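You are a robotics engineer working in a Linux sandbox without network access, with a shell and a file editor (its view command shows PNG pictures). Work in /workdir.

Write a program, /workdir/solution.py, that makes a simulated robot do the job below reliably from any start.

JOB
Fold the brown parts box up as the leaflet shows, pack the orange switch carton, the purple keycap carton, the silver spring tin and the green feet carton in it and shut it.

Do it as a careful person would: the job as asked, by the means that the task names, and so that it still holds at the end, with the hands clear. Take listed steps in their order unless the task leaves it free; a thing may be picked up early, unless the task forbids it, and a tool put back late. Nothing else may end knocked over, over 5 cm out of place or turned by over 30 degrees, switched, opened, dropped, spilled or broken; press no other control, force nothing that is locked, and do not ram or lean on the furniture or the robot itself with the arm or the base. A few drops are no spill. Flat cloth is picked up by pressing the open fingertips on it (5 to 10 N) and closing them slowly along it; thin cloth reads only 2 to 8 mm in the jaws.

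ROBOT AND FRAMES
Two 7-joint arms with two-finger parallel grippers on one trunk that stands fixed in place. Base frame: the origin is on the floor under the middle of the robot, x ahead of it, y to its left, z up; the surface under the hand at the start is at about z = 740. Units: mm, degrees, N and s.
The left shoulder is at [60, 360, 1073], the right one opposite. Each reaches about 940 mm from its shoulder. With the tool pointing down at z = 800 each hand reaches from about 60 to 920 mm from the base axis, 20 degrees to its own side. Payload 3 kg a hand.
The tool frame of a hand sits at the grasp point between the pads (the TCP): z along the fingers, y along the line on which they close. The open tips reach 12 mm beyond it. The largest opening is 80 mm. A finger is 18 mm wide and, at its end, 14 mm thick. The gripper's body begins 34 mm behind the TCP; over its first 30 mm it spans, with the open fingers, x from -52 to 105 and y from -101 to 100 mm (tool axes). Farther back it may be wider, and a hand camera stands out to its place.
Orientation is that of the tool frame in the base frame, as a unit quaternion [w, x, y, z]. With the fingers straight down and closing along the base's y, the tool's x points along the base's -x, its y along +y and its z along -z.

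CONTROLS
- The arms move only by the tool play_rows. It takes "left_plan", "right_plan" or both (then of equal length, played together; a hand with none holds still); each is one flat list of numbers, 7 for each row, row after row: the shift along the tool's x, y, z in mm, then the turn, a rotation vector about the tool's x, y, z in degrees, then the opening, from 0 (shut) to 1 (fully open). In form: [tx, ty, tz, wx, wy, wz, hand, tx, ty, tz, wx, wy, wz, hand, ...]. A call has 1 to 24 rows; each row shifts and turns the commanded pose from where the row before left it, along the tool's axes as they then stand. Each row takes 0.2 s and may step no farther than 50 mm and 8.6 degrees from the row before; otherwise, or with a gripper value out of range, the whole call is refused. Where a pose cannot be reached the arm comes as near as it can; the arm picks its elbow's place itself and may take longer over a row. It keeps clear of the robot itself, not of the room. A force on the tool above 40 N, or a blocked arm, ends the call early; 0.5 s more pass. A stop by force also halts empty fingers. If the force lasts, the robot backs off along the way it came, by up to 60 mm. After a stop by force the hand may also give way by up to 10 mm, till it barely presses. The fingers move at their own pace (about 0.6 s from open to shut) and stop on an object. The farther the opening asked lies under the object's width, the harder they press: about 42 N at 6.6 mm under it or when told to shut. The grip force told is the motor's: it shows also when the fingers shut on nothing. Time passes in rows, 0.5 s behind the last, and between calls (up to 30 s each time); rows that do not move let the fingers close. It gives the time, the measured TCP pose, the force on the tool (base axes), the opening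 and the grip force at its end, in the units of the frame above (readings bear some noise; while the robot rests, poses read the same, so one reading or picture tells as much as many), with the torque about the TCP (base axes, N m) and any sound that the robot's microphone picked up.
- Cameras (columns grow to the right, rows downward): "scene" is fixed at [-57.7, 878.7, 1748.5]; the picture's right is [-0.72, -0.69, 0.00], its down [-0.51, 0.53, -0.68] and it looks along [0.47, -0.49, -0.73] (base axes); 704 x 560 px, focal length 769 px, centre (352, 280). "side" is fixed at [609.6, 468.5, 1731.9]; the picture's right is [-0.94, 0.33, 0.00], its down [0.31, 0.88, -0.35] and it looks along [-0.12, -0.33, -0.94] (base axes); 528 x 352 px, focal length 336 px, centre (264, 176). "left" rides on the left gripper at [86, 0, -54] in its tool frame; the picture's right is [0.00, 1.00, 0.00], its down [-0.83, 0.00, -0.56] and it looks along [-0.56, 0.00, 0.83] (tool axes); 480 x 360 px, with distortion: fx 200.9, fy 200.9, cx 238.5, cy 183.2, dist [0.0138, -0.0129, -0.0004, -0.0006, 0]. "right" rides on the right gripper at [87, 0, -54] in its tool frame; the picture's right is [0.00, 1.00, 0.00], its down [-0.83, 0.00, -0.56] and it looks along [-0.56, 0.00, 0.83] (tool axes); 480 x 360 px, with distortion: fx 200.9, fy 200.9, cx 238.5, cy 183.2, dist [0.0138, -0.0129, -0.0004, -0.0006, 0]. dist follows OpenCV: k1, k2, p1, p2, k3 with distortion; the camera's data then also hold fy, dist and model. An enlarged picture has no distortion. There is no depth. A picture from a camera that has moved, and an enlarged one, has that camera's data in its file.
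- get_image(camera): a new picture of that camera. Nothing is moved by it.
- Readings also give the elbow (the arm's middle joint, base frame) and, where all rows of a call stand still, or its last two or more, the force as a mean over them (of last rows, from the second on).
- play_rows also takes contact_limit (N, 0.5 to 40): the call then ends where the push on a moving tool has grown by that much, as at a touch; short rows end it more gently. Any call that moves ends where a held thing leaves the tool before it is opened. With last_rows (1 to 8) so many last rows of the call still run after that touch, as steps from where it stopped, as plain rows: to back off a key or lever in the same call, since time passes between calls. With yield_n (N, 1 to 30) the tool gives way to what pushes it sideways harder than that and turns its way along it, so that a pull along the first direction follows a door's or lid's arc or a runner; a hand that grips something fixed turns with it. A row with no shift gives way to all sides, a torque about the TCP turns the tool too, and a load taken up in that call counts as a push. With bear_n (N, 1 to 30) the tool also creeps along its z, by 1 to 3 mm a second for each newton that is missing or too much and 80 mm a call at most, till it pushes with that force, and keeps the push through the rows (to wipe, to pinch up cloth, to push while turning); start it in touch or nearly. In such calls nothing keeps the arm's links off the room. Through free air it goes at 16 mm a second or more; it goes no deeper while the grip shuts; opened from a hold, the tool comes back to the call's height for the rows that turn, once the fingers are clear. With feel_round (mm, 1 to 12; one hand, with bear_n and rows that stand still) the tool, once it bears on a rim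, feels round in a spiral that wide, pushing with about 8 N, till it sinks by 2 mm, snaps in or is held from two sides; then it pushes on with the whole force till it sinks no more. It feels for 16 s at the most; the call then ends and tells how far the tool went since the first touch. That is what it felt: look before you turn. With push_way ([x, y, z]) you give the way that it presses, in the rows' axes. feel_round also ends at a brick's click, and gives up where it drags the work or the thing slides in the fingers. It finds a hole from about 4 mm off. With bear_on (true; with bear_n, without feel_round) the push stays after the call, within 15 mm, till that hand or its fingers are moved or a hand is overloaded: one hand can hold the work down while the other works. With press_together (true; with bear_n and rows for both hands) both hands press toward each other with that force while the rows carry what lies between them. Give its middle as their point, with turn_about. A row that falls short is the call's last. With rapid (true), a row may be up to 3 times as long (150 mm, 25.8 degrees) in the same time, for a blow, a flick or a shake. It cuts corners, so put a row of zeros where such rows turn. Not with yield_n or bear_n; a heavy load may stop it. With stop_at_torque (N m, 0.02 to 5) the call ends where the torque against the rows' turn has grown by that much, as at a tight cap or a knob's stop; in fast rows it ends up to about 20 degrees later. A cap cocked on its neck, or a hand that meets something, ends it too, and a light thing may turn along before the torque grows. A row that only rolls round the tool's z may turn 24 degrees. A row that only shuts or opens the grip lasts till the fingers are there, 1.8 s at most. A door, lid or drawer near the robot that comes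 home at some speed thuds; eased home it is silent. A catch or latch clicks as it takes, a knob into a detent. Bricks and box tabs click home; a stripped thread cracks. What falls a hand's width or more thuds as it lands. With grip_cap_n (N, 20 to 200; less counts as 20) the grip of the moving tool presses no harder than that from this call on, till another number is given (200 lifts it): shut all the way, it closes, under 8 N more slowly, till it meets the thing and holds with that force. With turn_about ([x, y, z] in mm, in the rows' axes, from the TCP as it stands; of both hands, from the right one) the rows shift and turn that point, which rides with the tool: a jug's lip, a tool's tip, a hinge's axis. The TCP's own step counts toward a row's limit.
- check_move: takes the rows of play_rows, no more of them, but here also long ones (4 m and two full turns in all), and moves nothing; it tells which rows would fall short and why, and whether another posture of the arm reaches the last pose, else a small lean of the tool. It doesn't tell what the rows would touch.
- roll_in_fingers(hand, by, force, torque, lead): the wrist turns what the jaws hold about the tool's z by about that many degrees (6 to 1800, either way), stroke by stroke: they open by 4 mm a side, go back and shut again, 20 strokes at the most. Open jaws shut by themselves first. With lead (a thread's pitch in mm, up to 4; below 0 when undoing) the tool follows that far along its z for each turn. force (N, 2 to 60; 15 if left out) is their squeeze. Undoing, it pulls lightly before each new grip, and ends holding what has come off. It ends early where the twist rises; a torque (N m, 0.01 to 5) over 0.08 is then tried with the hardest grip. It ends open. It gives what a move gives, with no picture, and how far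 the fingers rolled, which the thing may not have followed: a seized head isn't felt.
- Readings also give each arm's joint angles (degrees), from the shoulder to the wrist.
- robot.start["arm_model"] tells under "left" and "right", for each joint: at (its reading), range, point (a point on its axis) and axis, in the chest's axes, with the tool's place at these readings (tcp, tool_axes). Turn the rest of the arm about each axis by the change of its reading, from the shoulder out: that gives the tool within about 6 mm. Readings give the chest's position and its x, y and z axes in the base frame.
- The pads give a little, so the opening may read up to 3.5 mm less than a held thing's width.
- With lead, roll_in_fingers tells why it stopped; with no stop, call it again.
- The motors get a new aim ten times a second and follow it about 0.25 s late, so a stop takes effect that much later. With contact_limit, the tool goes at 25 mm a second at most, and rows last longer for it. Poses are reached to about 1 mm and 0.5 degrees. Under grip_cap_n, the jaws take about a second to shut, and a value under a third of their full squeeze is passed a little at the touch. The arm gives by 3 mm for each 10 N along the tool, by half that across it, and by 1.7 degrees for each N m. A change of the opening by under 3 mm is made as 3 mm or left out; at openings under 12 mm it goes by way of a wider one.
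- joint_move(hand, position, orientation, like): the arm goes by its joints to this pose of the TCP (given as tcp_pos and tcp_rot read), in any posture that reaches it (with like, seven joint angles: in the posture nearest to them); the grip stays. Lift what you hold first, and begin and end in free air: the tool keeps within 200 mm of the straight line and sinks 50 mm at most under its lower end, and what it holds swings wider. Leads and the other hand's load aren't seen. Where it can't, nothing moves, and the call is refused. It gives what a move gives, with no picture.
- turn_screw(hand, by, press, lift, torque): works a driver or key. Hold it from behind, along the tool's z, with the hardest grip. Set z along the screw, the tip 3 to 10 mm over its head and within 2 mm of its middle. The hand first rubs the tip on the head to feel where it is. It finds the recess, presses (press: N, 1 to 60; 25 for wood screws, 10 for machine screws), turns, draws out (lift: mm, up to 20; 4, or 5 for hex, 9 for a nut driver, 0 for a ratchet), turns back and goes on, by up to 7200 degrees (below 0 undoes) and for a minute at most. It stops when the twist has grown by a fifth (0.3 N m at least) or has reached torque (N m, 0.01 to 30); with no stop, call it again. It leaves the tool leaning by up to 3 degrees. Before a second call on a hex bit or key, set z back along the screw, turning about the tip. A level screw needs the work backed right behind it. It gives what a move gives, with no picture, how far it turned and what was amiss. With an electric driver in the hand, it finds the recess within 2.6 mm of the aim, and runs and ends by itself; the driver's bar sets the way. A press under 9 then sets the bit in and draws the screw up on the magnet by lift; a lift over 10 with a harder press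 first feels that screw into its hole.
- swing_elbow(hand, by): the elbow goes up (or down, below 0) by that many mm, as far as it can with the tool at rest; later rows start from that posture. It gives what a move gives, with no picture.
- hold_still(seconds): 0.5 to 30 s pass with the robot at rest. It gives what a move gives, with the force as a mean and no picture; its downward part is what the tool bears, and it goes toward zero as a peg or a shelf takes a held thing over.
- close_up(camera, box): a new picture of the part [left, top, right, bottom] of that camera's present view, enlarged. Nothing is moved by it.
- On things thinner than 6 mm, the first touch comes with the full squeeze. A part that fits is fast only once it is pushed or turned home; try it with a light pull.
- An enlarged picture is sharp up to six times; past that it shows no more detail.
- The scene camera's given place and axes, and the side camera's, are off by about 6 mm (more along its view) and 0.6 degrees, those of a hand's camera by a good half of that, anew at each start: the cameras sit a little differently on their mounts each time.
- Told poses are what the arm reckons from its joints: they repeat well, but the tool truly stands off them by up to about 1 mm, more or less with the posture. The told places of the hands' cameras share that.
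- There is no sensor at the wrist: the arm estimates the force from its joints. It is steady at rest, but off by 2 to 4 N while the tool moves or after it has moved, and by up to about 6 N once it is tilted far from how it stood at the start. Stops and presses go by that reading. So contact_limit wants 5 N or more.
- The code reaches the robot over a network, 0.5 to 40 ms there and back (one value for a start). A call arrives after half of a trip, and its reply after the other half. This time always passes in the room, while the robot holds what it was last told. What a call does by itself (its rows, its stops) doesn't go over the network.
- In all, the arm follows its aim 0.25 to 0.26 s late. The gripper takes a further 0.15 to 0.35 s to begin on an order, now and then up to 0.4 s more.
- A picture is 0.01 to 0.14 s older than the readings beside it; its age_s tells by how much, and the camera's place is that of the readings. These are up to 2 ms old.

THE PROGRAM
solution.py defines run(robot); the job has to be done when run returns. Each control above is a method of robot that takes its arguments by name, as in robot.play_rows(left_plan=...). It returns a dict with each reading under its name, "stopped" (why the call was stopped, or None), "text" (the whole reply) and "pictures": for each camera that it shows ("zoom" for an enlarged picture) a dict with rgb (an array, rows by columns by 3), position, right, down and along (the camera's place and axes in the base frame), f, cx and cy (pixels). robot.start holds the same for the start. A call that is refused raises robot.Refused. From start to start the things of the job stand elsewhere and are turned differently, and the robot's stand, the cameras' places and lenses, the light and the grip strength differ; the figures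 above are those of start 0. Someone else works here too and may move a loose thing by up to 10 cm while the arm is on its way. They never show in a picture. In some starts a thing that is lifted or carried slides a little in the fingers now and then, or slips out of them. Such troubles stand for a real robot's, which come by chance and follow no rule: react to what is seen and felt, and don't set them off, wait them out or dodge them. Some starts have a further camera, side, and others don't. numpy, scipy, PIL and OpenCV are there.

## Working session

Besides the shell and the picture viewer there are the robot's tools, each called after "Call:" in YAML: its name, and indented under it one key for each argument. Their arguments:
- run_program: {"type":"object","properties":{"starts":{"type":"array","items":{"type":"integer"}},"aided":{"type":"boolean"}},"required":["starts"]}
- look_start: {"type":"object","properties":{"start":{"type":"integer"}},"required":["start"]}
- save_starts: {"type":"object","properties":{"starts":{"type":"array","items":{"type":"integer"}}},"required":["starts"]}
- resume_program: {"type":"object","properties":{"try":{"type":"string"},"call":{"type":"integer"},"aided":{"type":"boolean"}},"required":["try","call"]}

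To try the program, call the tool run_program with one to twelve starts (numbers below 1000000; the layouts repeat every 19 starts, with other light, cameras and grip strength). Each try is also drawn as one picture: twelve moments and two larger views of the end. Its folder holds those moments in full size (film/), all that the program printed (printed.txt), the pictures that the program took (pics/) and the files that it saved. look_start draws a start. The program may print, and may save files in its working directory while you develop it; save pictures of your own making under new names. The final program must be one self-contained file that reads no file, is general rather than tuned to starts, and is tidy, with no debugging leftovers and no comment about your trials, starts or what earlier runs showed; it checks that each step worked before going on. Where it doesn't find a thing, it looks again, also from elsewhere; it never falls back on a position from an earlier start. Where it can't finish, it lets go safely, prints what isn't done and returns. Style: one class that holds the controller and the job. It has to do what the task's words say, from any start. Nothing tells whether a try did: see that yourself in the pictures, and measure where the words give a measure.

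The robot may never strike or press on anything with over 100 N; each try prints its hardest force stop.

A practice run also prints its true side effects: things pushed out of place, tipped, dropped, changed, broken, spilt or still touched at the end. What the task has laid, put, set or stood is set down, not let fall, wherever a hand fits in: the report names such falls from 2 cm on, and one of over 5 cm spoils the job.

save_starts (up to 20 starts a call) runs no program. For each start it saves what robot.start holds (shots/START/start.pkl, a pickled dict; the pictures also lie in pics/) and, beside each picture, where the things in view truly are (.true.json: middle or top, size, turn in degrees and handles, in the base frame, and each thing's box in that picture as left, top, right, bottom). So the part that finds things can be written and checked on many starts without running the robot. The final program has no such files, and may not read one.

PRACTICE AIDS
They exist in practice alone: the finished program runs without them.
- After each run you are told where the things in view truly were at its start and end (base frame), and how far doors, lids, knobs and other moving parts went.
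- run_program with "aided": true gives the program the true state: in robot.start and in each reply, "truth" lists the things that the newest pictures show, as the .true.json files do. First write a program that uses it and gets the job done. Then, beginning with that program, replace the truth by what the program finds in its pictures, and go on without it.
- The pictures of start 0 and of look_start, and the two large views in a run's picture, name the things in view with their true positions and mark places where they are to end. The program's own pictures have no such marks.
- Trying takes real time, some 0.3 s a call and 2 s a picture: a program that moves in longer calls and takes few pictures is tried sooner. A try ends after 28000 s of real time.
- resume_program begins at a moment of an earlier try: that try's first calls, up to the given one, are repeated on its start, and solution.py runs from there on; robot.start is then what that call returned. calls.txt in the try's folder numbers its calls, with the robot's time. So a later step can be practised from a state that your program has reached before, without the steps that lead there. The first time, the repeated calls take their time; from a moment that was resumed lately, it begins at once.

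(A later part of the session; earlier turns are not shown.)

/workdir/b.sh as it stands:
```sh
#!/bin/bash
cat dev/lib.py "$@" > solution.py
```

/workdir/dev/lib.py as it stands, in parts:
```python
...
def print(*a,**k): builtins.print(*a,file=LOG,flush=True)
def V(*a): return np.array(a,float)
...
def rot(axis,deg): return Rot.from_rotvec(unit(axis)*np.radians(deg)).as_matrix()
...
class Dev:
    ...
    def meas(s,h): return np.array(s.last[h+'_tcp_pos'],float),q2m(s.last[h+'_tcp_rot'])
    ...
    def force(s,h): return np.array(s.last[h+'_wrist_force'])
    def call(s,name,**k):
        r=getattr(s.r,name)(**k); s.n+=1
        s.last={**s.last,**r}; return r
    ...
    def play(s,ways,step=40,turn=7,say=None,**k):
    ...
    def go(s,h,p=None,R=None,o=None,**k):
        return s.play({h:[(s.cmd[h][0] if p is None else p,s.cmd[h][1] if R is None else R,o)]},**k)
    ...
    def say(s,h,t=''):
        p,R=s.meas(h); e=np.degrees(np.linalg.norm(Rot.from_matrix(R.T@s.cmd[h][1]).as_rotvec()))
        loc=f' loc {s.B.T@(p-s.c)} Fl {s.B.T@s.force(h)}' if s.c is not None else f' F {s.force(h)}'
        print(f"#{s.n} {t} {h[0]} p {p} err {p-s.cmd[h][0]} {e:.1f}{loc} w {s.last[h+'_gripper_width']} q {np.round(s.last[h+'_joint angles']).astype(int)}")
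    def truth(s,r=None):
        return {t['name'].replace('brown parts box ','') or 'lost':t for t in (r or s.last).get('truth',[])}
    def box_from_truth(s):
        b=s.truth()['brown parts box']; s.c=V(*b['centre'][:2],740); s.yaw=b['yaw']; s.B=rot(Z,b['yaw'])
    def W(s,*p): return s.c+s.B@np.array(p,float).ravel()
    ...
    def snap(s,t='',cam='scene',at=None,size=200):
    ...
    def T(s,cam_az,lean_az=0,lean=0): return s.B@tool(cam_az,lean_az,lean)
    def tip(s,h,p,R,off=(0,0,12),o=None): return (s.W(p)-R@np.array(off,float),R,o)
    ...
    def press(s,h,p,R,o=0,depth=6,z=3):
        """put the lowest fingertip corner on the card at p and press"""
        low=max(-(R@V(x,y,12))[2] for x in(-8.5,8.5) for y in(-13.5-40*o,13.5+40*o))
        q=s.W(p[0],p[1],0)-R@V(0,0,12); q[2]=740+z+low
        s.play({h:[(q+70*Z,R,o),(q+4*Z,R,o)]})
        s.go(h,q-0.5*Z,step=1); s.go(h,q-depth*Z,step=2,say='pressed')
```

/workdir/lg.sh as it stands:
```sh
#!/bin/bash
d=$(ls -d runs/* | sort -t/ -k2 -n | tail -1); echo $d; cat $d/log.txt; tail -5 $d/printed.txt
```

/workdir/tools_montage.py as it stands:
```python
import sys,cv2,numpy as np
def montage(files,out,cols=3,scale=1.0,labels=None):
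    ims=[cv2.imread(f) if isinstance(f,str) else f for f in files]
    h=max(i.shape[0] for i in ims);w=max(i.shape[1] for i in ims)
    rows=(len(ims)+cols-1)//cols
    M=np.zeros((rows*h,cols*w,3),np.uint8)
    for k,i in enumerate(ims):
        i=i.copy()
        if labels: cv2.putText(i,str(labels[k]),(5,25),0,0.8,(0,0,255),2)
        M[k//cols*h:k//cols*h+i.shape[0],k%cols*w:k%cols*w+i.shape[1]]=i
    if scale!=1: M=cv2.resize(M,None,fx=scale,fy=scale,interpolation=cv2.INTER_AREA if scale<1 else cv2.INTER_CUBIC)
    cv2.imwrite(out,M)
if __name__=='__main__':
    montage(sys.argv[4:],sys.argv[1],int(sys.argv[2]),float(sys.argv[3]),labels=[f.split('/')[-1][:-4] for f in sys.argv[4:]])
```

Call:
run_program:
  starts: [4]
  aided: true

```text
start 4: the program ran to its end; ended at 87 s after 67 calls; force stops 0; side effects: parts box is still touched; picture: runs/006_start4/film.png
truly, at the start (base frame, mm): brown parts box middle [554.0, 134.0, 741.0], turned -78.0 degrees; orange switch carton middle [437.0, -211.0, 754.0], turned 50.0 degrees; brown parts box inside top [556.0, 134.0, 743.0], turned -78.0 degrees; purple keycap carton middle [558.0, -193.0, 753.0], turned 43.0 degrees; silver spring tin middle [490.0, -266.0, 753.0], turned 47.0 degrees; green feet carton middle [505.0, -137.0, 753.0], turned 53.0 degrees; teal t-shirt middle [529.0, -536.0, 786.0], its own corners (two of the hem, then the upper outer ends) [[627.0, -579.0, 742.0], [595.0, -560.0, 741.0], [626.0, -496.0, 770.0], [625.0, -510.0, 744.0]], the middle of its top edge [470.0, -515.0, 819.0], 12% lying open; brown parts box left back ear middle [614.0, 270.0, 741.0], turned to 0.0 degrees (shut 90.0, open 0.0); brown parts box left lid wing middle [699.0, 276.0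, 741.0], turned to 0.0 degrees (shut 90.0, open 0.0); brown parts box back wall middle [639.0, 151.0, 741.0], turned to -0.0 degrees (shut 90.0, open 0.0); brown parts box lid middle [718.0, 167.0, 741.0], turned to -0.0 degrees (shut 90.0, open 0.0); blue order tray middle [496.0, -204.0, 746.0], turned 47.0 degrees; brown parts box left side middle [530.0, 253.0, 741.0], turned to 0.0 degrees (shut 90.0, open 0.0); brown parts box lid flap middle [793.0, 183.0, 741.0], turned to 0.0 degrees (shut 90.0, open 0.0); brown parts box right lid wing middle [743.0, 60.0, 741.0], turned to 0.0 degrees (shut 90.0, open 0.0); brown parts box right back ear middle [663.0, 33.0, 741.0], turned to 0.0 degrees (shut 90.0, open 0.0)
truly, at the end (base frame, mm): brown parts box middle [556.0, 134.0, 741.0], turned -78.0 degrees; brown parts box inside top [558.0, 134.0, 743.0], turned -78.0 degrees; purple keycap carton middle [558.0, -193.0, 753.0], turned 43.0 degrees; silver spring tin middle [490.0, -266.0, 753.0], turned 47.0 degrees; brown parts box left side middle [532.0, 253.0, 742.0], turned to 0.0 degrees (shut 90.0, open 0.0); brown parts box right side middle [581.0, 15.0, 742.0], turned to 0.1 degrees (shut 90.0, open 0.0); brown parts box left front ear middle [446.0, 235.0, 742.0], turned to 0.0 degrees (shut 90.0, open 0.0); brown parts box left back ear middle [616.0, 270.0, 742.0], turned to 0.1 degrees (shut 90.0, open 0.0); brown parts box right back ear middle [665.0, 33.0, 742.0], turned to 0.1 degrees (shut 90.0, open 0.0); brown parts box right front ear middle [495.0, -2.0, 742.0], turned to 0.0 degrees (shut 90.0, open 0.0); brown parts box front wall middle [472.0, 117.0, 742.0], turned to 0.0 degrees (shut 90.0, open 0.0); brown parts box back wall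 middle [641.0, 151.0, 741.0], turned to 0.1 degrees (shut 90.0, open 0.0); brown parts box wall top middle [445.0, 111.0, 742.0], turned to -0.0 degrees (shut 90.0, open 0.0); brown parts box inner wall middle [418.0, 105.0, 742.0], turned to -0.0 degrees (shut 90.0, open 0.0); brown parts box left lid wing middle [701.0, 276.0, 742.0], turned to -0.0 degrees (shut 90.0, open 0.0); brown parts box right lid wing middle [745.0, 61.0, 742.0], turned to 0.0 degrees (shut 90.0, open 0.0)
truly, parts that move: brown parts box left back ear turns from 90 (shut) to 0 (open) degrees: 0 at the start, 0 to 0.1 on the way, 0.1 at the end; brown parts box left lid wing turns from 90 (shut) to 0 (open) degrees: 0 at the start, 0 to 0 on the way, -0 at the end; brown parts box back wall turns from 90 (shut) to 0 (open) degrees: -0 at the start, -0 to 0.1 on the way, 0.1 at the end; brown parts box lid turns from 90 (shut) to 0 (open) degrees: -0 at the start, -0 to -0 on the way, -0 at the end; brown parts box left side turns from 90 (shut) to 0 (open) degrees: 0 at the start, -0.1 to 11.2 on the way, 0 at the end; brown parts box lid flap turns from 90 (shut) to 0 (open) degrees: 0 at the start, 0 to 0 on the way, 0 at the end; brown parts box right lid wing turns from 90 (shut) to 0 (open) degrees: 0 at the start, 0 to 0 on the way, 0 at the end; brown parts box right back ear turns from 90 (shut) to 0 (open) degrees: 0 at the start, 0 to 0.1 on the way, 0.1 at the end
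```

```bash
cd /workdir; ./lg.sh | cut -c1-150
```

```text
runs/006_start4
#4 pressed r p [567.3  71.2 757.5] err [-0.  -0.1 12.3] 0.5 loc [64.2 -0.  17.5] Fl [-2.5 -7.6 24. ] w 0.0 q [ 19  48  20 104  10  23 -78]
side 0 contact at [-145.9   -0.1    1.1] F [-6.2 -1.4  2.9]
      [-145.8   -0.3    3.9] F [-3.8 -0.3 -2.8] angle 3.2 [555.0, 134.0, 741.0]
      [-143.6    0.1    9.1] F [ 1.7 -2.8 -2.2] angle 1.1 [555.0, 134.0, 741.0]
      free 1.1
side -3 contact at [-145.8   -0.3    1. ] F [-6.6 -2.2  1.3]
      [-145.5    0.     4.2] F [-4.1 -3.  -2.1] angle 4.8 [555.0, 134.0, 741.0]
      [-143.2    0.3    8.8] F [-0.8 -2.  -2.4] angle 1.0 [555.0, 134.0, 741.0]
      free 1.0
side 0 hard contact at [-145.8   -0.4    0.7] F [-10.5  -3.    3. ]
      [-145.6   -0.2    2.8] F [-8.3 -1.7 -0.4] angle 3.3 [556.0, 134.0, 741.0]
      [-141.     0.4    8.9] F [-0.8 -1.7 -0.7] angle 0.8 [556.0, 134.0, 741.0]
      free 0.8
corner contact at [-144.2    1.9    3.9] F [-6.4 -2.2  8. ]
      [-142.5    0.4    4.1] F [ 1.3 -2.6 -0.2] angle 0.0 [556.0, 134.0, 741.0]
      [-142.     0.1    8.9] F [ 1.2 -1.7 -3.3] angle 0.0 [556.0, 134.0, 741.0]
      free 0.0
pad 4 2 contact at [-145.     0.1    2.6] F [-2.3 -0.8 -1.9]
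      [-143.7   -0.4    6.5] F [ 1.4 -1.1 -2.5] angle 1.1 [556.0, 134.0, 741.0]
      [-143.7    0.4   11. ] F [ 1.1 -2.8 -1.8] angle 1.1 [556.0, 134.0, 741.0]
      free 1.1
pad 4 3.5 contact at [-144.8   -0.2    2.5] F [-4.5 -1.6 -3.7]
      [-144.6   -0.1    6.7] F [-7.3 -1.3 -3.2] angle 6.0 [556.0, 134.0, 741.0]
      [-144.    -0.3   10.9] F [-5.   0.2 -2.3] angle 11.2 [556.0, 134.0, 741.0]
      free 0.0
pad 8 2 contact at [-142.7    0.4    4.5] F [ 2.2 -2.2  0. ]
      [-143.2    0.4    7.8] F [ 1.8 -1.5 -1.6] angle 0.0 [556.0, 134.0, 741.0]
      [-142.7    0.1   12.5] F [ 0.9 -1.8 -1.5] angle 0.0 [556.0, 134.0, 741.0]
      free 0.0
```

```bash
cd /workdir; cat > dev/e5.py <<'E'
def run(robot):
    d=Dev(robot); d.box_from_truth()
    RL=d.T(180,180,5); RR=d.T(0,0,20)
    d.play({'left':[(d.W(-200,0,150),RL,0)],'right':[(d.W(150,0,200),RR,0)]})
    d.press('right',(70,0),RR,depth=12)
    R=d.T(270,180,3); sg=-np.sign((d.B.T@R)[0,1]); c=(0,40*sg,11.4); o=1
    def at(x,z): return d.tip('left',(x,0,z),R,c,o)
    def arc(r,a): return at(-96.5-r*np.cos(np.radians(a)),1.5+r*np.sin(np.radians(a)))
    def rep(t):
        p,Q=d.meas('left'); d.call('get_image',camera='side'); T=d.truth(); b=T['brown parts box']
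        print(t,d.B.T@(p+Q@V(*c)-d.c),'F',d.B.T@d.force('left'),'angle',T['left side']['now'],b['centre'],b['yaw'],b['tilt'])
    d.play({'left':[at(-153,30),at(-153,4)]})
    d.play({'left':[at(-153,-.3)]},step=1)
    d.play({'left':[at(-142.5,0.3)]},step=1); rep('pre')
    for a in (10,20,30,40):
        d.play({'left':[arc(46,b) for b in range(a-8,a+1,2)]},step=2); rep(f'arc {a}')
    d.snap(size=120,at=d.W(-100,0,20))
    d.play({'left':[arc(60,40)]},step=3); rep('   free')
    d.play({'left':[arc(60,5),arc(38,5)]},step=3)
    for a in (60,90,105,120,135,150):
        d.play({'left':[arc(38,b) for b in range(25,a+1,5)]},step=4); rep(f'held {a}')
        d.play({'left':[arc(38,b) for b in range(a,10,-5)]},step=6); rep('   free')
        d.call('hold_still',seconds=8); rep('   later')
    d.call('hold_still',seconds=30); rep('   later')
    d.snap(size=120,at=d.W(-100,0,20))
E
./b.sh dev/e5.py
```

```text
(no output)
```

Call:
run_program:
  starts: [4]
  aided: true

```text
start 4: the program ran to its end; ended at 166 s after 62 calls; force stops 1, the hardest at 41 N; side effects: parts box is still touched; picture: runs/007_start4/film.png
truly, at the start (base frame, mm): brown parts box middle [554.0, 134.0, 741.0], turned -78.0 degrees; orange switch carton middle [437.0, -211.0, 754.0], turned 50.0 degrees; brown parts box inside top [556.0, 134.0, 743.0], turned -78.0 degrees; purple keycap carton middle [558.0, -193.0, 753.0], turned 43.0 degrees; silver spring tin middle [490.0, -266.0, 753.0], turned 47.0 degrees; green feet carton middle [505.0, -137.0, 753.0], turned 53.0 degrees; teal t-shirt middle [529.0, -536.0, 786.0], its own corners (two of the hem, then the upper outer ends) [[627.0, -579.0, 742.0], [595.0, -560.0, 741.0], [626.0, -496.0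, 770.0], [625.0, -510.0, 744.0]], the middle of its top edge [470.0, -515.0, 819.0], 12% lying open; brown parts box left back ear middle [614.0, 270.0, 741.0], turned to 0.0 degrees (shut 90.0, open 0.0); brown parts box left lid wing middle [699.0, 276.0, 741.0], turned to 0.0 degrees (shut 90.0, open 0.0); brown parts box back wall middle [639.0, 151.0, 741.0], turned to -0.0 degrees (shut 90.0, open 0.0); brown parts box lid middle [718.0, 167.0, 741.0], turned to -0.0 degrees (shut 90.0, open 0.0); blue order tray middle [496.0, -204.0, 746.0], turned 47.0 degrees; brown parts box left side middle [530.0, 253.0, 741.0], turned to 0.0 degrees (shut 90.0, open 0.0); brown parts box lid flap middle [793.0, 183.0, 741.0], turned to 0.0 degrees (shut 90.0, open 0.0); brown parts box right lid wing middle [743.0, 60.0, 741.0], turned to 0.0 degrees (shut 90.0, open 0.0); brown parts box right back ear middle [663.0, 33.0, 741.0], turned to 0.0 degrees (shut 90.0, open 0.0)
truly, at the end (base frame, mm): brown parts box middle [563.0, 122.0, 741.0], turned -77.0 degrees; brown parts box inside top [565.0, 122.0, 743.0], turned -77.0 degrees; purple keycap carton middle [558.0, -193.0, 753.0], turned 43.0 degrees; silver spring tin middle [490.0, -266.0, 753.0], turned 47.0 degrees; green feet carton middle [505.0, -137.0, 753.0], turned 53.0 degrees; brown parts box left side middle [539.0, 224.0, 765.0], turned to 69.2 degrees (shut 90.0, open 0.0); brown parts box right side middle [590.0, 4.0, 742.0], turned to 0.2 degrees (shut 90.0, open 0.0); brown parts box left front ear middle [454.0, 205.0, 764.0], turned to -0.2 degrees (shut 90.0, open 0.0); brown parts box left back ear middle [623.0, 244.0, 764.0], turned to -0.2 degrees (shut 90.0, open 0.0); brown parts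 box right front ear middle [505.0, -16.0, 742.0], turned to 0.0 degrees (shut 90.0, open 0.0); brown parts box right back ear middle [674.0, 23.0, 742.0], turned to 0.1 degrees (shut 90.0, open 0.0); brown parts box front wall middle [479.0, 102.0, 742.0], turned to 0.0 degrees (shut 90.0, open 0.0); brown parts box back wall middle [647.0, 141.0, 741.0], turned to 0.0 degrees (shut 90.0, open 0.0); brown parts box wall top middle [452.0, 96.0, 742.0], turned to -0.0 degrees (shut 90.0, open 0.0); brown parts box inner wall middle [425.0, 90.0, 742.0], turned to -0.0 degrees (shut 90.0, open 0.0); brown parts box left lid wing middle [704.0, 267.0, 742.0], turned to 0.0 degrees (shut 90.0, open 0.0)
truly, parts that move: brown parts box left back ear turns from 90 (shut) to 0 (open) degrees: 0 at the start, -0.2 to 0.1 on the way, -0.2 at the end; brown parts box left lid wing turns from 90 (shut) to 0 (open) degrees: 0 at the start, 0 to 0 on the way, 0 at the end; brown parts box back wall turns from 90 (shut) to 0 (open) degrees: -0 at the start, -0 to 0.1 on the way, 0 at the end; brown parts box lid turns from 90 (shut) to 0 (open) degrees: -0 at the start, -0 to -0 on the way, -0 at the end; brown parts box left side turns from 90 (shut) to 0 (open) degrees: 0 at the start, 0 to 127.1 on the way, 69.2 at the end; brown parts box lid flap turns from 90 (shut) to 0 (open) degrees: 0 at the start, 0 to 0 on the way, 0 at the end; brown parts box right lid wing turns from 90 (shut) to 0 (open) degrees: 0 at the start, 0 to 0 on the way, 0 at the end; brown parts box right back ear turns from 90 (shut) to 0 (open) degrees: 0 at the start, 0 to 0.1 on the way, 0.1 at the end
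```

```bash
cd /workdir; ./lg.sh | cut -c1-150
```

```text
runs/007_start4
#4 pressed r p [569.8  61.7 757.4] err [ 0.4  0.2 12.2] 0.5 loc [74.   0.4 17.4] Fl [-0.7 -8.2 24.4] w 0.0 q [ 18  48  20 105  10  22 -79]
pre [-145.6   -0.2    1.6] F [-11.2  -1.9   2.9] angle -0.0 [556.0, 135.0, 741.0] -78.0 0
arc 10 [-144.5   -0.3    8.7] F [-7.4 -1.4 -2.7] angle 8.2 [556.0, 134.0, 741.0] -78.0 0
arc 20 [-142.7   -0.6   16.6] F [-9.2  0.3 -3.9] angle 17.6 [556.0, 134.0, 741.0] -78.0 0
arc 30 [-139.4   -0.6   24.2] F [-9.  -3.5 -0.1] angle 27.3 [556.0, 134.0, 741.0] -78.0 0
arc 40 [-134.1   -0.5   32.2] F [-11.   -2.3   2. ] angle 38.6 [556.0, 134.0, 741.0] -78.0 0
#17  ANG [556.0, 134.0, 741.0] -78.0 0 bw=0 fw=0 iw=-0 lbe=0 lfe=-0 ls=39 rbe=0 rfe=0 rs=0 wt=-0
   free [-141.1   -0.3   40.2] F [ 1.8 -3.  -1.3] angle 13.6 [556.0, 134.0, 741.0] -78.0 0
held 60 [-116.3   -0.1   35.2] F [-3.7 -0.5  1.8] angle 63.0 [558.0, 132.0, 741.0] -78.0 0
   free [-133.4   -0.    11.7] F [-2.1 -1.9  1.2] angle 35.2 [558.0, 132.0, 741.0] -78.0 0
   later [-133.5    0.2   11.7] F [-2.4 -1.4  1. ] angle 35.1 [558.0, 132.0, 741.0] -78.0 0
held 90 [-95.5   0.1  39.5] F [-1.8 -1.6 -1.6] angle 89.3 [558.0, 132.0, 741.0] -78.0 0
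   free [-132.5    0.2   11. ] F [ 1.8 -2.6 -1.3] angle 43.4 [558.0, 132.0, 741.0] -78.0 0
   later [-132.5    0.3   11.2] F [ 1.8 -2.6 -1.4] angle 43.4 [558.0, 132.0, 741.0] -78.0 0
held 105 [-86.8  -0.4  38.5] F [-2.8 -3.6 -0.5] angle 103.7 [558.0, 132.0, 741.0] -78.0 0
   free [-132.7    0.    10.9] F [ 0.2 -2.1 -1.2] angle 51.6 [558.0, 133.0, 741.0] -78.0 0
   later [-132.7    0.    11. ] F [ 0.4 -2.  -1.2] angle 51.6 [558.0, 133.0, 741.0] -78.0 0
held 120 [-81.7   0.7  35.2] F [-17.7  -4.7   5.8] angle 113.5 [558.0, 133.0, 741.0] -78.0 0
   free [-132.8   -0.5   11.5] F [ 1.7 -1.4 -0.2] angle 58.4 [558.0, 133.0, 741.0] -78.0 0
   later [-132.6   -0.5   11.6] F [ 1.8 -1.5 -0.1] angle 58.4 [558.0, 133.0, 741.0] -78.0 0
held 135 [-75.2   2.3  31.8] F [-24.7  -8.1  13. ] angle 122.0 [560.0, 130.0, 741.0] -78.0 0
   free [-132.    -0.4   10.9] F [ 2.  -0.9  0.9] angle 64.4 [560.0, 131.0, 741.0] -78.0 0
   later [-132.    -0.4   11. ] F [ 2.  -1.   0.7] angle 64.4 [560.0, 131.0, 741.0] -78.0 0
   STOP stopped in row 3 (left hand): the force on the tool passed its limit at 41 N (the readings are from after the 
held 150 [-70.7   4.6  26.6] F [ 0.4 -3.   0.7] angle 127.1 [562.0, 126.0, 741.0] -78.0 0
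   free [-134.    -0.4   12.7] F [ 0.1 -2.4 -0.1] angle 69.2 [563.0, 122.0, 741.0] -77.0 0
   later [-133.9   -0.3   12.9] F [ 0.2 -2.4 -0.2] angle 69.2 [563.0, 122.0, 741.0] -77.0 0
   later [-133.9   -0.3   12.9] F [ 0.1 -2.3  0. ] angle 69.2 [563.0, 122.0, 741.0] -77.0 0
#62  ANG [563.0, 122.0, 741.0] -77.0 0 bw=0 fw=0 iw=-0 lbe=-0 lfe=-0 ls=69 rbe=0 rfe=0 rs=0 wt=-0
```

```bash
cd /workdir
cat > dev/kin.py <<'E'
import numpy as np
from scipy.spatial.transform import Rotation as Rot
from scipy.spatial import cKDTree
class Arm:
    def __init__(s,m,chest=(0,0,1073)):
        s.at=np.array(m['at']);s.rng=np.array(m['range']);s.P=np.array(m['point'])+chest;s.A=np.array(m['axis']);s.A/=np.linalg.norm(s.A,axis=1)[:,None]
        s.tcp=np.array(m['tcp'])+chest;u,_,v=np.linalg.svd(np.array(m['tool_axes']).T);s.R=u@v
    def fk(s,q):
        R=np.eye(3);t=np.zeros(3);P=[];A=[]
        Rs=Rot.from_rotvec(s.A*np.radians(np.array(q)-s.at)[:,None]).as_matrix()
        for i in range(7):
            P.append(R@s.P[i]+t);A.append(R@s.A[i])
            t=t+R@(s.P[i]-Rs[i]@s.P[i]);R=R@Rs[i]
        return R@s.tcp+t,R@s.R,np.array(P),np.array(A)
    def ik(s,p,R,q,n=60):
        q=np.array(q,float)
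        for k in range(n):
            t,Q,P,A=s.fk(q);e=np.r_[(p-t)/300,Rot.from_matrix(R@Q.T).as_rotvec()]
            if np.abs(e).max()<2e-4: break
            J=np.c_[np.cross(A,t-P)/300,A].T
            m=np.minimum(q-s.rng[:,0],s.rng[:,1]-q);W=np.clip(m/15,.02,1)
            dq=W*(J.T@np.linalg.solve((J*W)@J.T+1e-4*np.eye(6),e))
            dq*=min(1,.2/np.abs(dq).max());q=np.clip(q+np.degrees(dq),s.rng[:,0],s.rng[:,1])
        return q,np.abs(e).max()*300
def boxpts(lo,hi,d=8):
    g=[np.linspace(a,b,max(2,int((b-a)/d)+2)) for a,b in zip(lo,hi)]
    G=np.stack(np.meshgrid(*g,indexing='ij'),-1).reshape(-1,3)
    return G[((G==lo)|(G==hi)).any(1)]
def cyl(r,z0,z1,d=10):
    a=np.linspace(0,2*np.pi,int(6.3*r/d),endpoint=False)
    return np.array([(r*np.cos(t),r*np.sin(t),z) for t in a for z in np.linspace(z0,z1,int((z1-z0)/d)+2)])
BODY=np.vstack([boxpts((-18,-94,-44),(18,94,-34)),boxpts((-21,-101,-112),(21,101,-42)),boxpts((-52,-16,-80),(-21,16,-44)),
  boxpts((-12,-12,-12),(12,12,12))@Rot.from_euler('y',-34,degrees=True).as_matrix().T+(89,0,-61),boxpts((21,-5,-88),(80,5,-68)),
  cyl(32,-110,-85),cyl(45,-265,-108),boxpts((-28,30,-148),(28,88,-108))])
def handpts(o):
    f=np.vstack([boxpts((-8.7,0,-5.5),(8.7,13.5,12),5),boxpts((-10.5,0,-34),(10.5,25,-22),6),boxpts((-9.5,0,-22),(9.5,19,-5.5),6)])+(0,40*o,0)
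    return np.vstack([f,f*(1,-1,1),BODY])
def spheres(arm,q,o):
    t,R,P,A=arm.fk(q)
    H=handpts(o)@R.T+t
    w=P[5];f=t-207*R[:,2];e=P[3]
    e2=w+(A[4]*((e-w)@A[4]))
    C=[(w+(f-w)*k,52) for k in(0,.5,1)]+[(w+A[5]*k,50) for k in(-45,45)]+[(w+(e2-w)*k,68) for k in np.linspace(.1,1,10)]+[(e,85)]+[(e+(P[0]-e)*k,75) for k in np.linspace(0,1,6)]
    return H,np.array([c for c,r in C]),np.array([r for c,r in C])
def gap(a,b):
    Ha,Ca,ra=a;Hb,Cb,rb=b;ta,tb=cKDTree(Ha),cKDTree(Hb)
    return min(ta.query(Hb,distance_upper_bound=200)[0].min(),(ta.query(Cb)[0]-rb).min(),(tb.query(Ca)[0]-ra).min(),(np.linalg.norm(Ca[:,None]-Cb,axis=2)-ra[:,None]-rb).min())
E
python3 - <<'E'
import sys;sys.path.append('dev')
from kin import *
import pickle
s=pickle.load(open('shots/4/start.pkl','rb'))
L,R=Arm(s['arm_model']['left']),Arm(s['arm_model']['right'])
print(L.fk([2,27,6,142,10,10,-81])[0],R.fk([21,49,20,102,9,23,-76])[0])
print(gap(spheres(L,[2,27,6,142,10,10,-81],0),spheres(R,[21,49,20,102,9,23,-76],0)))
E
cat > topview.py <<'E'
import pickle,cv2,numpy as np
from tools_montage import montage
ims=[]
for i in range(19):
    s=pickle.load(open(f'shots/{i}/start.pkl','rb'));p=s['pictures']['side']
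    Yg,Xg=np.meshgrid(np.arange(650,-450,-3.),np.arange(1100,150,-3.))
    P=np.stack([Xg,Yg,740+0*Xg],-1)-p['position']
    z=P@p['along'];u=P@p['right']/z*p['f']+p['cx'];v=P@p['down']/z*p['f']+p['cy']
    I=cv2.remap(p['rgb'][...,::-1].copy(),u.astype('f4'),v.astype('f4'),cv2.INTER_CUBIC)
    for x in(300,800): cv2.line(I,(0,(1100-x)//3),(400,(1100-x)//3),(0,255,0),1)
    cv2.line(I,(650//3,0),(650//3,400),(0,255,0),1)
    ims.append(I)
montage(ims,'tmp/m1.png',5,1,list(range(19)))
E
python3 topview.py
```

```text
[518.10170882 294.27720269 751.24442631] [565.2181137   88.76902316 757.0857162 ]
129.66927981347547
```

View /workdir/tmp/m1.png

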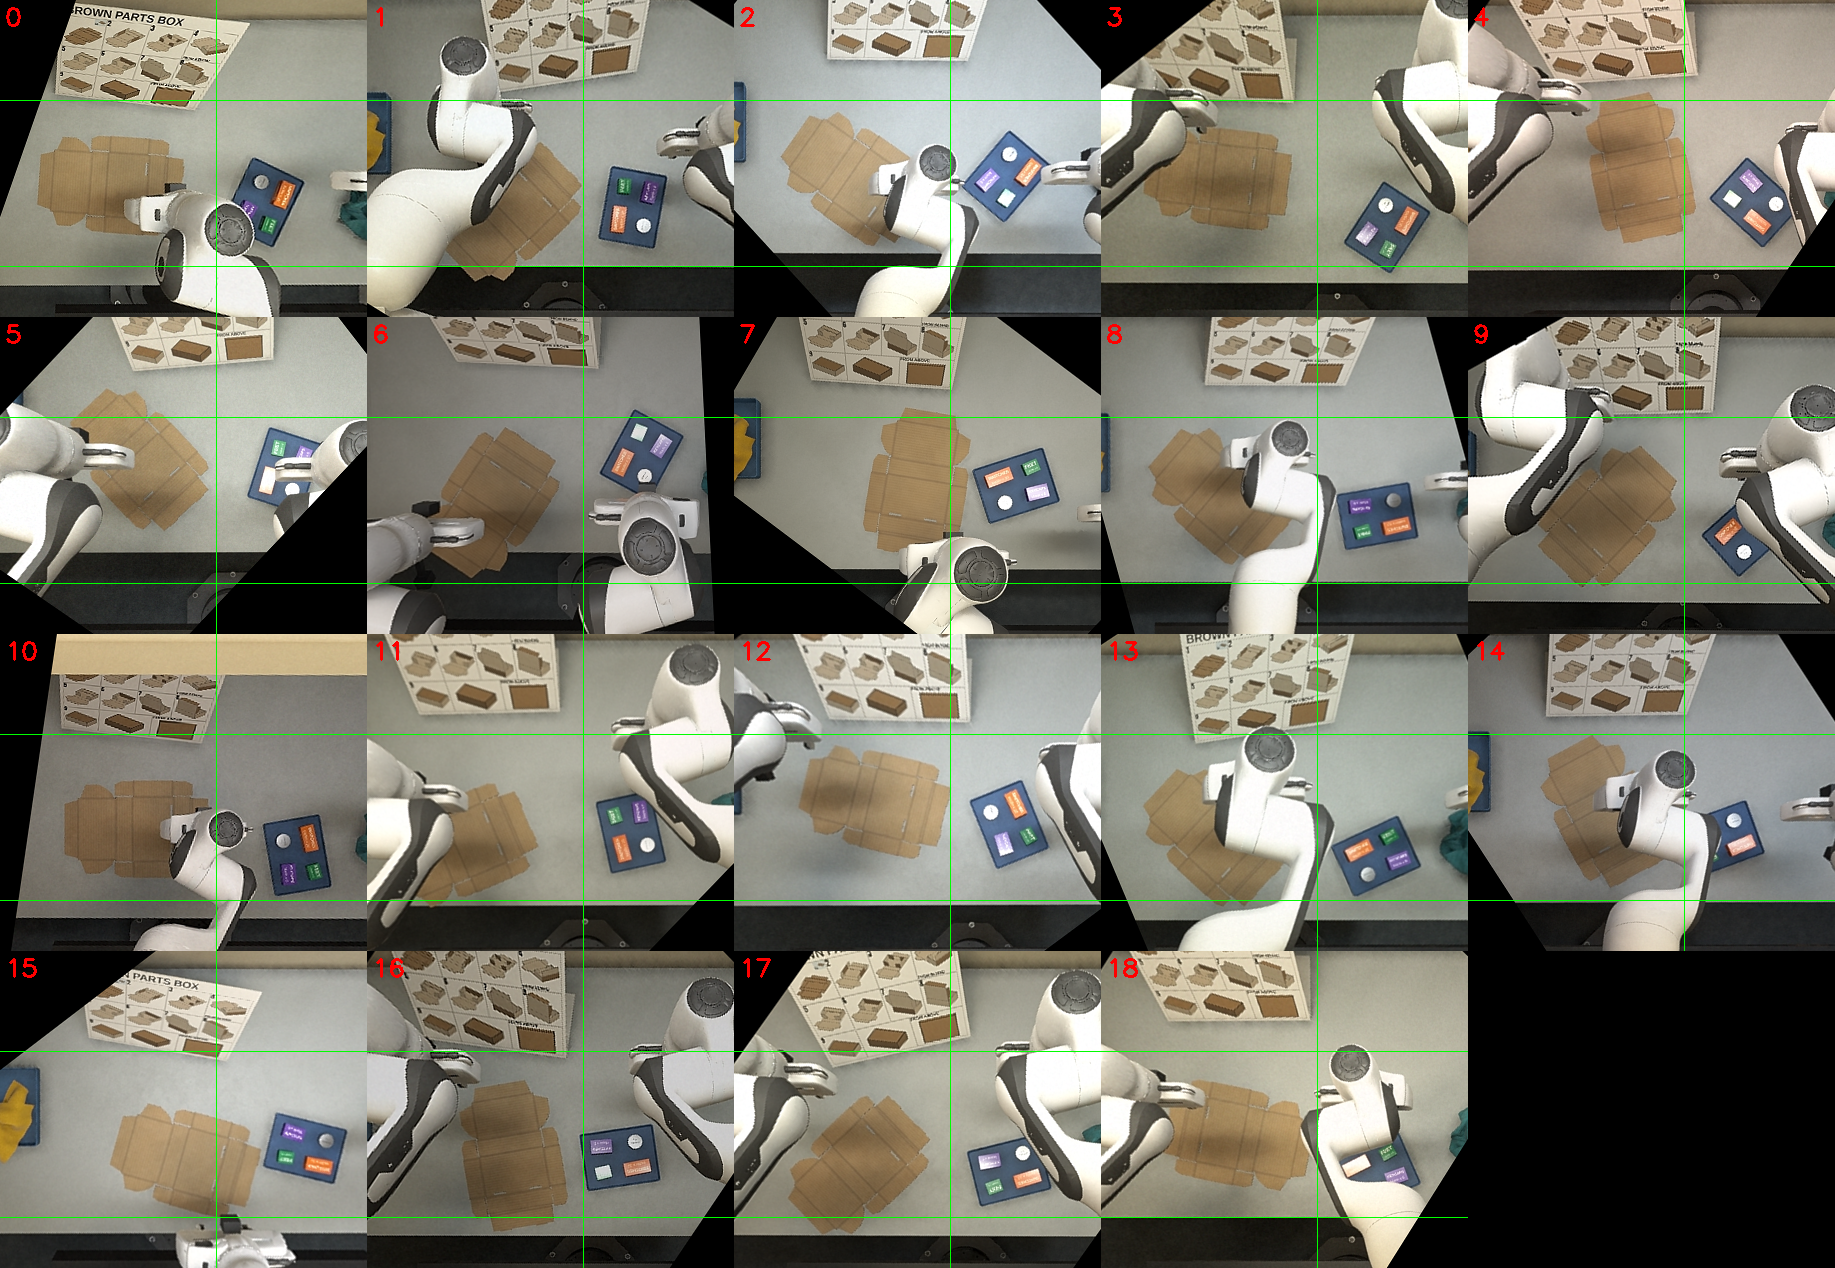

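```bash
cd /workdir; cat > dev/prims.py <<'E'
def dirv(az): return V(np.cos(np.radians(az)),np.sin(np.radians(az)),0)
TIPS=np.array([(x,y,11.6) for x in(-8.5,8.5) for y in(-13,13)])
class P(Dev):
    def __init__(s,robot):
        super().__init__(robot); s.arms={h:Arm(ARM[h]) for h in ARM}; s.mingap=999
    def call(s,name,**k):
        r=super().call(name,**k)
        if name in('play_rows','joint_move'):
            g=gap(*[spheres(s.arms[h],s.last[h+'_joint angles'],s.open[h]) for h in('left','right')])
            if g<15: print(f'   #{s.n} GAP {g:.0f}')
        return r
    def play(s,ways,**k):
        r=super().play(ways,**k)
        for h in ways:
            p,R=s.meas(h); e=np.degrees(np.linalg.norm(Rot.from_matrix(R.T@s.cmd[h][1]).as_rotvec())); dp=p-s.cmd[h][0]
            if e>2 or np.linalg.norm(dp[:2])>4 or not -4<dp[2]<14: s.say(h,'OFF')
        return r
    def see(s,t='',cam='scene',size=170,at=(0,0,20),update=True):
        s.snap(t,cam,s.W(at),size)
        if update and 'brown parts box' in s.truth():
            b=s.truth()['brown parts box']
            if np.hypot(*(V(*b['centre'][:2])-s.c[:2]))>2.5 or abs(b['yaw']-s.yaw)>1: s.box_from_truth(); print('    box updated')
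    def rise(s,h,z=130):
        p,R=s.cmd[h]; s.play({h:[(V(p[0],p[1],max(p[2],740+z)),R)]})
    def park(s,h):
        s.rise(h); sg=1 if h=='left' else -1
        s.play({h:[(V(500,s.c[1]+sg*300,930),s.cmd[h][1])]})
    def over(s,h,pose,z=130):
        s.rise(h,z); s.play({h:[(V(pose[0][0],pose[0][1],740+z),pose[1],pose[2])]})
    def hold(s,h,p,R,o=0,depth=9):
        low=max(-(R@V(x,y,12))[2] for x in(-8.5,8.5) for y in(-13.5-40*o,13.5+40*o))
        q=s.W(p[0],p[1],0)-R@V(0,0,12); q[2]=743+low
        s.over(h,(q,R,o)); s.go(h,q+4*Z); s.go(h,q-0.5*Z,step=1); s.go(h,q-depth*Z,step=2,say='hold')
    def drag(s,h,c,yaw,at=(0,30),cam=270):
        s.hold(h,at,s.T(cam),1,depth=7); p,R=s.cmd[h]; l=s.B.T@(p-s.c); Rl=s.B.T@R
        s.c=V(*c,740); s.yaw=yaw; s.B=rot(Z,yaw)
        s.go(h,s.W(l),s.B@Rl,step=10,turn=3); s.go(h,s.cmd[h][0]+12*Z,step=3); s.rise(h)
    def lift(s,h,hinge,az,L,cam,top=70,pre=3.5,o=1):
        R=s.T(cam,az,3); u=dirv(az); sg=np.sign((s.B.T@R)[:,1]@u); c=(0,40*o*sg,11.4); H=V(*hinge,1.5)
        def at(x,z): return s.tip(h,H+u*x+(z-1.5)*Z,R,c,o)
        def arc(r,a): return at(r*np.cos(np.radians(a)),1.5+r*np.sin(np.radians(a)))
        s.over(h,at(L+7,0)); s.play({h:[at(L+7,4)]}); s.play({h:[at(L+7,-.3),at(L-pre,.3)]},step=1)
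        s.play({h:[arc(L-pre,b) for b in range(2,41,3)]+[arc(L-pre-(b-40)/6,b) for b in range(43,top+1,3)]},step=3)
        s.play({h:[at(L+10,L)]},step=8)
    def crease_pose(s,h,hinge,az,r,a,R):
        u=dirv(az); t=u*np.cos(np.radians(a))+Z*np.sin(np.radians(a)); n=u*np.sin(np.radians(a))-Z*np.cos(np.radians(a))
        C=TIPS@(s.B.T@R).T; m=C.mean(0)
        return (s.W(V(*hinge,1.5)+t*r+n*(1.5-((C-m)@n).min())-m),R,0)
    def crease(s,h,hinge,az,r,peak,cam,lean=25,start=35):
        R=s.T(cam,az,lean); f=lambda a,r=r: s.crease_pose(h,hinge,az,r,a,R)
        e=f(start); e0=(e[0]+s.B@dirv(az)*25,R,0)
        s.over(h,e0); s.play({h:[e0]})
        s.play({h:[e]+[f(a) for a in np.linspace(start,peak,int((peak-start)/6))]},step=5)
        s.snap(f'peak {peak}',at=s.W(*hinge,20),size=150)
        s.play({h:[f(a) for a in np.linspace(peak,70,12)]},step=6); s.rise(h)
    def ear_pose(s,h,sx,sy,a,R,r=42,z=22):
        t=V(-sx*np.sin(np.radians(a)),sy*np.cos(np.radians(a)),0); n=V(sx*np.cos(np.radians(a)),sy*np.sin(np.radians(a)),0)
        C=TIPS@(s.B.T@R).T; m=C.mean(0)
        return (s.W(V(sx*96.5,sy*58,z)+t*r+n*(1.5-((C-m)@n).min())-m),R,0)
    def ear(s,h,sx,sy,peak,R,**k):
        f=lambda a: s.ear_pose(h,sx,sy,a,R,**k)
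        s.over(h,f(-20)); s.play({h:[f(-20)]})
        s.play({h:[f(a) for a in np.linspace(-20,peak,30)]},step=6)
        s.snap(f'peak {peak}',at=s.W(sx*80,sy*50,20),size=150)
        s.play({h:[f(a) for a in np.linspace(peak,70,12)]},step=8); s.rise(h)
E
python3 - <<'E'
import pickle
s=pickle.load(open('/workdir/shots/4/start.pkl','rb'))
open('/workdir/dev/kin.py','a').write('ARM='+repr(s['arm_model'])+'\n')
E
cat > b.sh <<'E'
#!/bin/bash
cat dev/kin.py dev/lib.py dev/prims.py "$@" > solution.py
E
cat > dev/e6.py <<'E'
def run(robot):
    d=P(robot); d.box_from_truth()
    d.drag('left',(490,170),-80); d.see('dragged')
    d.park('left')
    d.hold('right',(60,0),d.T(0,0,20))
    d.lift('left',(-96.5,0),180,49.5,270); d.see('lifted')
    for peak in (145,160,170):
        d.crease('left',(-96.5,0),180,36,peak,180,start=35 if peak==145 else 55); d.see('free')
    d.park('right')
    d.hold('left',(-50,0),d.T(180,180,15))
    d.lift('right',(96.5,0),0,49.5,270); d.see('lifted')
    d.crease('right',(96.5,0),0,36,158,0); d.see('free')
    d.park('right'); d.park('left'); d.see('end')
E
./b.sh dev/e6.py
```

```text
(no output)
```

Call:
run_program:
  starts: [4]
  aided: true

```text
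start 4: the program ran to its end; ended at 130 s after 76 calls; force stops 0; side effects: none; picture: runs/008_start4/film.png
truly, at the start (base frame, mm): brown parts box middle [554.0, 134.0, 741.0], turned -78.0 degrees; orange switch carton middle [437.0, -211.0, 754.0], turned 50.0 degrees; brown parts box inside top [556.0, 134.0, 743.0], turned -78.0 degrees; purple keycap carton middle [558.0, -193.0, 753.0], turned 43.0 degrees; silver spring tin middle [490.0, -266.0, 753.0], turned 47.0 degrees; green feet carton middle [505.0, -137.0, 753.0], turned 53.0 degrees; teal t-shirt middle [529.0, -536.0, 786.0], its own corners (two of the hem, then the upper outer ends) [[627.0, -579.0, 742.0], [595.0, -560.0, 741.0], [626.0, -496.0, 770.0], [625.0, -510.0, 744.0]], the middle of its top edge [470.0, -515.0, 819.0], 12% lying open; brown parts box left back ear middle [614.0, 270.0, 741.0], turned to 0.0 degrees (shut 90.0, open 0.0); brown parts box left lid wing middle [699.0, 276.0, 741.0], turned to 0.0 degrees (shut 90.0, open 0.0); brown parts box back wall middle [639.0, 151.0, 741.0], turned to -0.0 degrees (shut 90.0, open 0.0); brown parts box lid middle [718.0, 167.0, 741.0], turned to -0.0 degrees (shut 90.0, open 0.0); blue order tray middle [496.0, -204.0, 746.0], turned 47.0 degrees; brown parts box left side middle [530.0, 253.0, 741.0], turned to 0.0 degrees (shut 90.0, open 0.0); brown parts box lid flap middle [793.0, 183.0, 741.0], turned to 0.0 degrees (shut 90.0, open 0.0); brown parts box right lid wing middle [743.0, 60.0, 741.0], turned to 0.0 degrees (shut 90.0, open 0.0); brown parts box right back ear middle [663.0, 33.0, 741.0], turned to 0.0 degrees (shut 90.0, open 0.0)
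truly, at the end (base frame, mm): brown parts box middle [500.0, 163.0, 741.0], turned -80.0 degrees; orange switch carton middle [437.0, -211.0, 754.0], turned 50.0 degrees; brown parts box inside top [502.0, 163.0, 743.0], turned -80.0 degrees; purple keycap carton middle [558.0, -193.0, 753.0], turned 43.0 degrees; silver spring tin middle [490.0, -266.0, 753.0], turned 47.0 degrees; green feet carton middle [505.0, -137.0, 753.0], turned 53.0 degrees; blue order tray middle [496.0, -204.0, 746.0], turned 47.0 degrees; brown parts box left back ear middle [563.0, 286.0, 765.0], turned to -25.7 degrees (shut 90.0, open 0.0); brown parts box left side middle [483.0, 260.0, 766.0], turned to 85.9 degrees (shut 90.0, open 0.0); brown parts box left front ear middle [398.0, 256.0, 765.0], turned to -23.6 degrees (shut 90.0, open 0.0); brown parts box left lid wing middle [649.0, 300.0, 742.0], turned to 0.0 degrees (shut 90.0, open 0.0); brown parts box right side middle [521.0, 43.0, 742.0], turned to 0.4 degrees (shut 90.0, open 0.0); brown parts box right front ear middle [435.0, 28.0, 742.0], turned to -0.0 degrees (shut 90.0, open 0.0); brown parts box right back ear middle [605.0, 58.0, 742.0], turned to 0.2 degrees (shut 90.0, open 0.0); yellow duster middle [643.0, 707.0, 767.0], its own corners [[660.0, 665.0, 745.0], [758.0, 703.0, 745.0], [683.0, 642.0, 745.0], [529.0, 713.0, 741.0]], 25% lying open; brown parts box right lid wing middle [687.0, 84.0, 742.0], turned to 0.2 degrees (shut 90.0, open 0.0)
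truly, parts that move: brown parts box left back ear turns from 90 (shut) to 0 (open) degrees: 0 at the start, -56.2 to 0.2 on the way, -25.7 at the end; brown parts box left lid wing turns from 90 (shut) to 0 (open) degrees: 0 at the start, 0 to 0 on the way, 0 at the end; brown parts box back wall turns from 90 (shut) to 0 (open) degrees: -0 at the start, -0 to 0.1 on the way, 0 at the end; brown parts box lid turns from 90 (shut) to 0 (open) degrees: -0 at the start, -0.1 to -0 on the way, -0.1 at the end; brown parts box left side turns from 90 (shut) to 0 (open) degrees: 0 at the start, 0 to 154.6 on the way, 85.9 at the end; brown parts box lid flap turns from 90 (shut) to 0 (open) degrees: 0 at the start, 0 to 0 on the way, 0 at the end; brown parts box right lid wing turns from 90 (shut) to 0 (open) degrees: 0 at the start, 0 to 0.2 on the way, 0.2 at the end; brown parts box right back ear turns from 90 (shut) to 0 (open) degrees: 0 at the start, 0 to 0.2 on the way, 0.2 at the end
```

```bash
cd /workdir; ./lg.sh | cut -c1-170
```

```text
runs/008_start4
#5 hold l p [583.6 139.6 755. ] err [ 0.3 -0.6  7. ] 0.2 loc [ 0.7 30.1 15. ] Fl [ 0.5 -7.9 13.2] w 80.0 q [ 19  36   4 121  -6  23  39]
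#9 dragged ANG [499.0, 163.0, 742.0] -80.0 0 bw=0 fw=0 iw=0 lbe=0 lfe=-0 ls=0 lid=-0 rbe=0 rs=0 wt=0
    box updated
#16 hold r p [510.3 100.  757.4] err [0.2 0.1 9.2] 0.3 loc [64.   0.2 17.4] Fl [ 0.5 -7.4 20.2] w 0.0 q [ 20  46  24 111   4  16 -68]
#23 lifted ANG [500.0, 163.0, 741.0] -80.0 0 bw=0 fw=0 iw=0 lbe=0 lfe=-0 ls=32 rbe=0 rfe=0 rs=0 wt=0
#28 peak 145 ANG [500.0, 163.0, 741.0] -80.0 0 bw=0 fw=0 iw=0 lbe=-12 lfe=-12 ls=141 rbe=0 rfe=0 rs=0 wt=0
#31 free ANG [500.0, 163.0, 741.0] -80.0 0 bw=0 fw=0 iw=0 lbe=-1 lfe=-1 ls=72 rbe=0 rfe=0 rs=0 wt=0
#36 OFF l p [487.1 234.5 772.1] err [-0.   4.2  5.7] 0.2 loc [-72.5   0.7  32.1] Fl [-9.8 -3.7 11. ] w 0.0 q [   5   23   11  142   76   19 -139]
#37 peak 160 ANG [501.0, 163.0, 741.0] -80.0 0 bw=0 fw=0 iw=0 lbe=-35 lfe=-35 ls=149 rbe=0 rfe=0 rs=0 wt=0
#40 free ANG [501.0, 163.0, 741.0] -80.0 0 bw=0 fw=0 iw=0 lbe=-19 lfe=-19 ls=82 rbe=0 rfe=0 rs=0 wt=0
#44 OFF l p [487.1 232.8 768.6] err [-0.3  4.2  6.7] 0.2 loc [-70.8   0.4  28.6] Fl [-8.5 -4.4 18.7] w 0.0 q [   7   23   10  141   77   19 -139]
#45 peak 170 ANG [501.0, 163.0, 741.0] -80.0 0 bw=0 fw=0 iw=0 lbe=-56 lfe=-52 ls=155 rbe=0 rfe=0 rs=0 wt=0
#48 free ANG [501.0, 163.0, 741.0] -80.0 0 bw=0 fw=0 iw=0 lbe=-26 lfe=-24 ls=86 rbe=0 rfe=0 rs=0 wt=0
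#55 hold l p [489.9 216.5 756.8] err [0.1 1.2 9. ] 0.4 loc [-54.3   0.3  16.8] Fl [-0.8 -7.8 23.7] w 0.0 q [   5   26   16  142   52    7 -113]
#57 OFF r p [514.4  18.5 881. ] err [ -4.3 -32.6  11. ] 15.7 loc [145.   -9.9 141. ] Fl [-1.5  0.3 -0.2] w 80.0 q [ 22  22  17 122  -4  32  16]
#58 OFF r p [520.2  24.3 769. ] err [  1.5 -26.8  11.5] 15.8 loc [140.3  -3.2  29. ] Fl [-1.4 -0.1  0.1] w 80.0 q [ 26  37  12 118  -8  21  18]
#59 OFF r p [515.2  34.6 765.2] err [ -1.7 -26.8  11.4] 15.8 loc [129.3  -6.3  25.2] Fl [-1.6 -0.9 -0.6] w 80.0 q [ 28  38  12 117  -9  21  19]
#60 OFF r p [504.8  50.7 802.1] err [ -6.6 -42.2   8.6] 15.8 loc [111.6 -13.8  62.1] Fl [-1.  -0.8  0. ] w 80.0 q [ 28  34  13 118  -8  25  21]
#61 OFF r p [524.1   9.2 810.8] err [  4.8 -38.9   7.8] 15.8 loc [155.8  -2.   70.8] Fl [-1.8 -1.4  0.1] w 80.0 q [ 23  31  14 121  -6  25  16]
#62 lifted ANG [500.0, 162.0, 741.0] -80.0 0 bw=0 fw=0 iw=0 lbe=-26 lfe=-24 ls=86 rbe=0 rfe=-0 rs=0 wt=0
#63 OFF r p [521.7   4.8 877.2] err [  2.4 -43.3   7.2] 15.8 loc [159.7  -5.1 137.2] Fl [-1.7 -1.2  0.2] w 80.0 q [ 21  22  17 122  -4  32  14]
#64 OFF r p [541.3 -35.1 875.4] err [ 14.3 -39.6   5.4] 15.8 loc [202.4   7.3 135.4] Fl [-3.6 -1.1  0. ] w 0.0 q [-24  35  53 125  -1  30 -92]
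#65 OFF r p [545.2 -28.7 771.5] err [ 18.2 -33.2   6.1] 15.8 loc [196.8  12.2  31.5] Fl [-3.9 -0.3  1. ] w 0.0 q [-14  48  42 120  -8  21 -92]
#67 OFF r p [505.6  54.4 776.4] err [ -5.3 -40.9   9.1] 15.7 loc [108.1 -12.4  36.4] Fl [-3.7  0.2  0. ] w 0.0 q [ -3  48  40 118  -8  18 -83]
#68 peak 158 ANG [501.0, 162.0, 741.0] -80.0 0 bw=0 fw=0 iw=0 lbe=-26 lfe=-24 ls=86 rbe=0 rfe=-0 rs=0 wt=0
#69 OFF r p [527.9   4.6 789.7] err [  7.5 -37.2   7.3] 15.8 loc [161.    1.   49.7] Fl [-3.2 -1.6  0.3] w 0.0 q [-10  46  43 121  -6  21 -88]
#70 OFF r p [524.4  -1.2 876.9] err [  4.  -43.    6.9] 15.6 loc [166.1  -3.5 136.9] Fl [-4.2 -1.4 -0.3] w 0.0 q [-20  35  53 124  -2  28 -88]
#71 free ANG [501.0, 162.0, 741.0] -80.0 0 bw=0 fw=0 iw=0 lbe=-26 lfe=-24 ls=86 rbe=0 rfe=-0 rs=0 wt=0
#72 OFF r p [524.4  -1.  876.9] err [  4.  -42.8   6.9] 15.7 loc [165.9  -3.5 136.9] Fl [-4.3 -1.4 -0.3] w 0.0 q [-20  35  53 124  -2  28 -88]
#73 OFF r p [ 550.5 -180.8  927.7] err [ 50.5 -43.8  -2.3] 15.7 loc [347.5  -9.  187.7] Fl [-3.5 -0.3  0.4] w 0.0 q [ -53   24   67  131    7   42 -108]
#76 end ANG [500.0, 163.0, 741.0] -80.0 0 lbe=-26 lfe=-24 llw=0 ls=86 rbe=0 rfe=-0 rlw=0 rs=0
```

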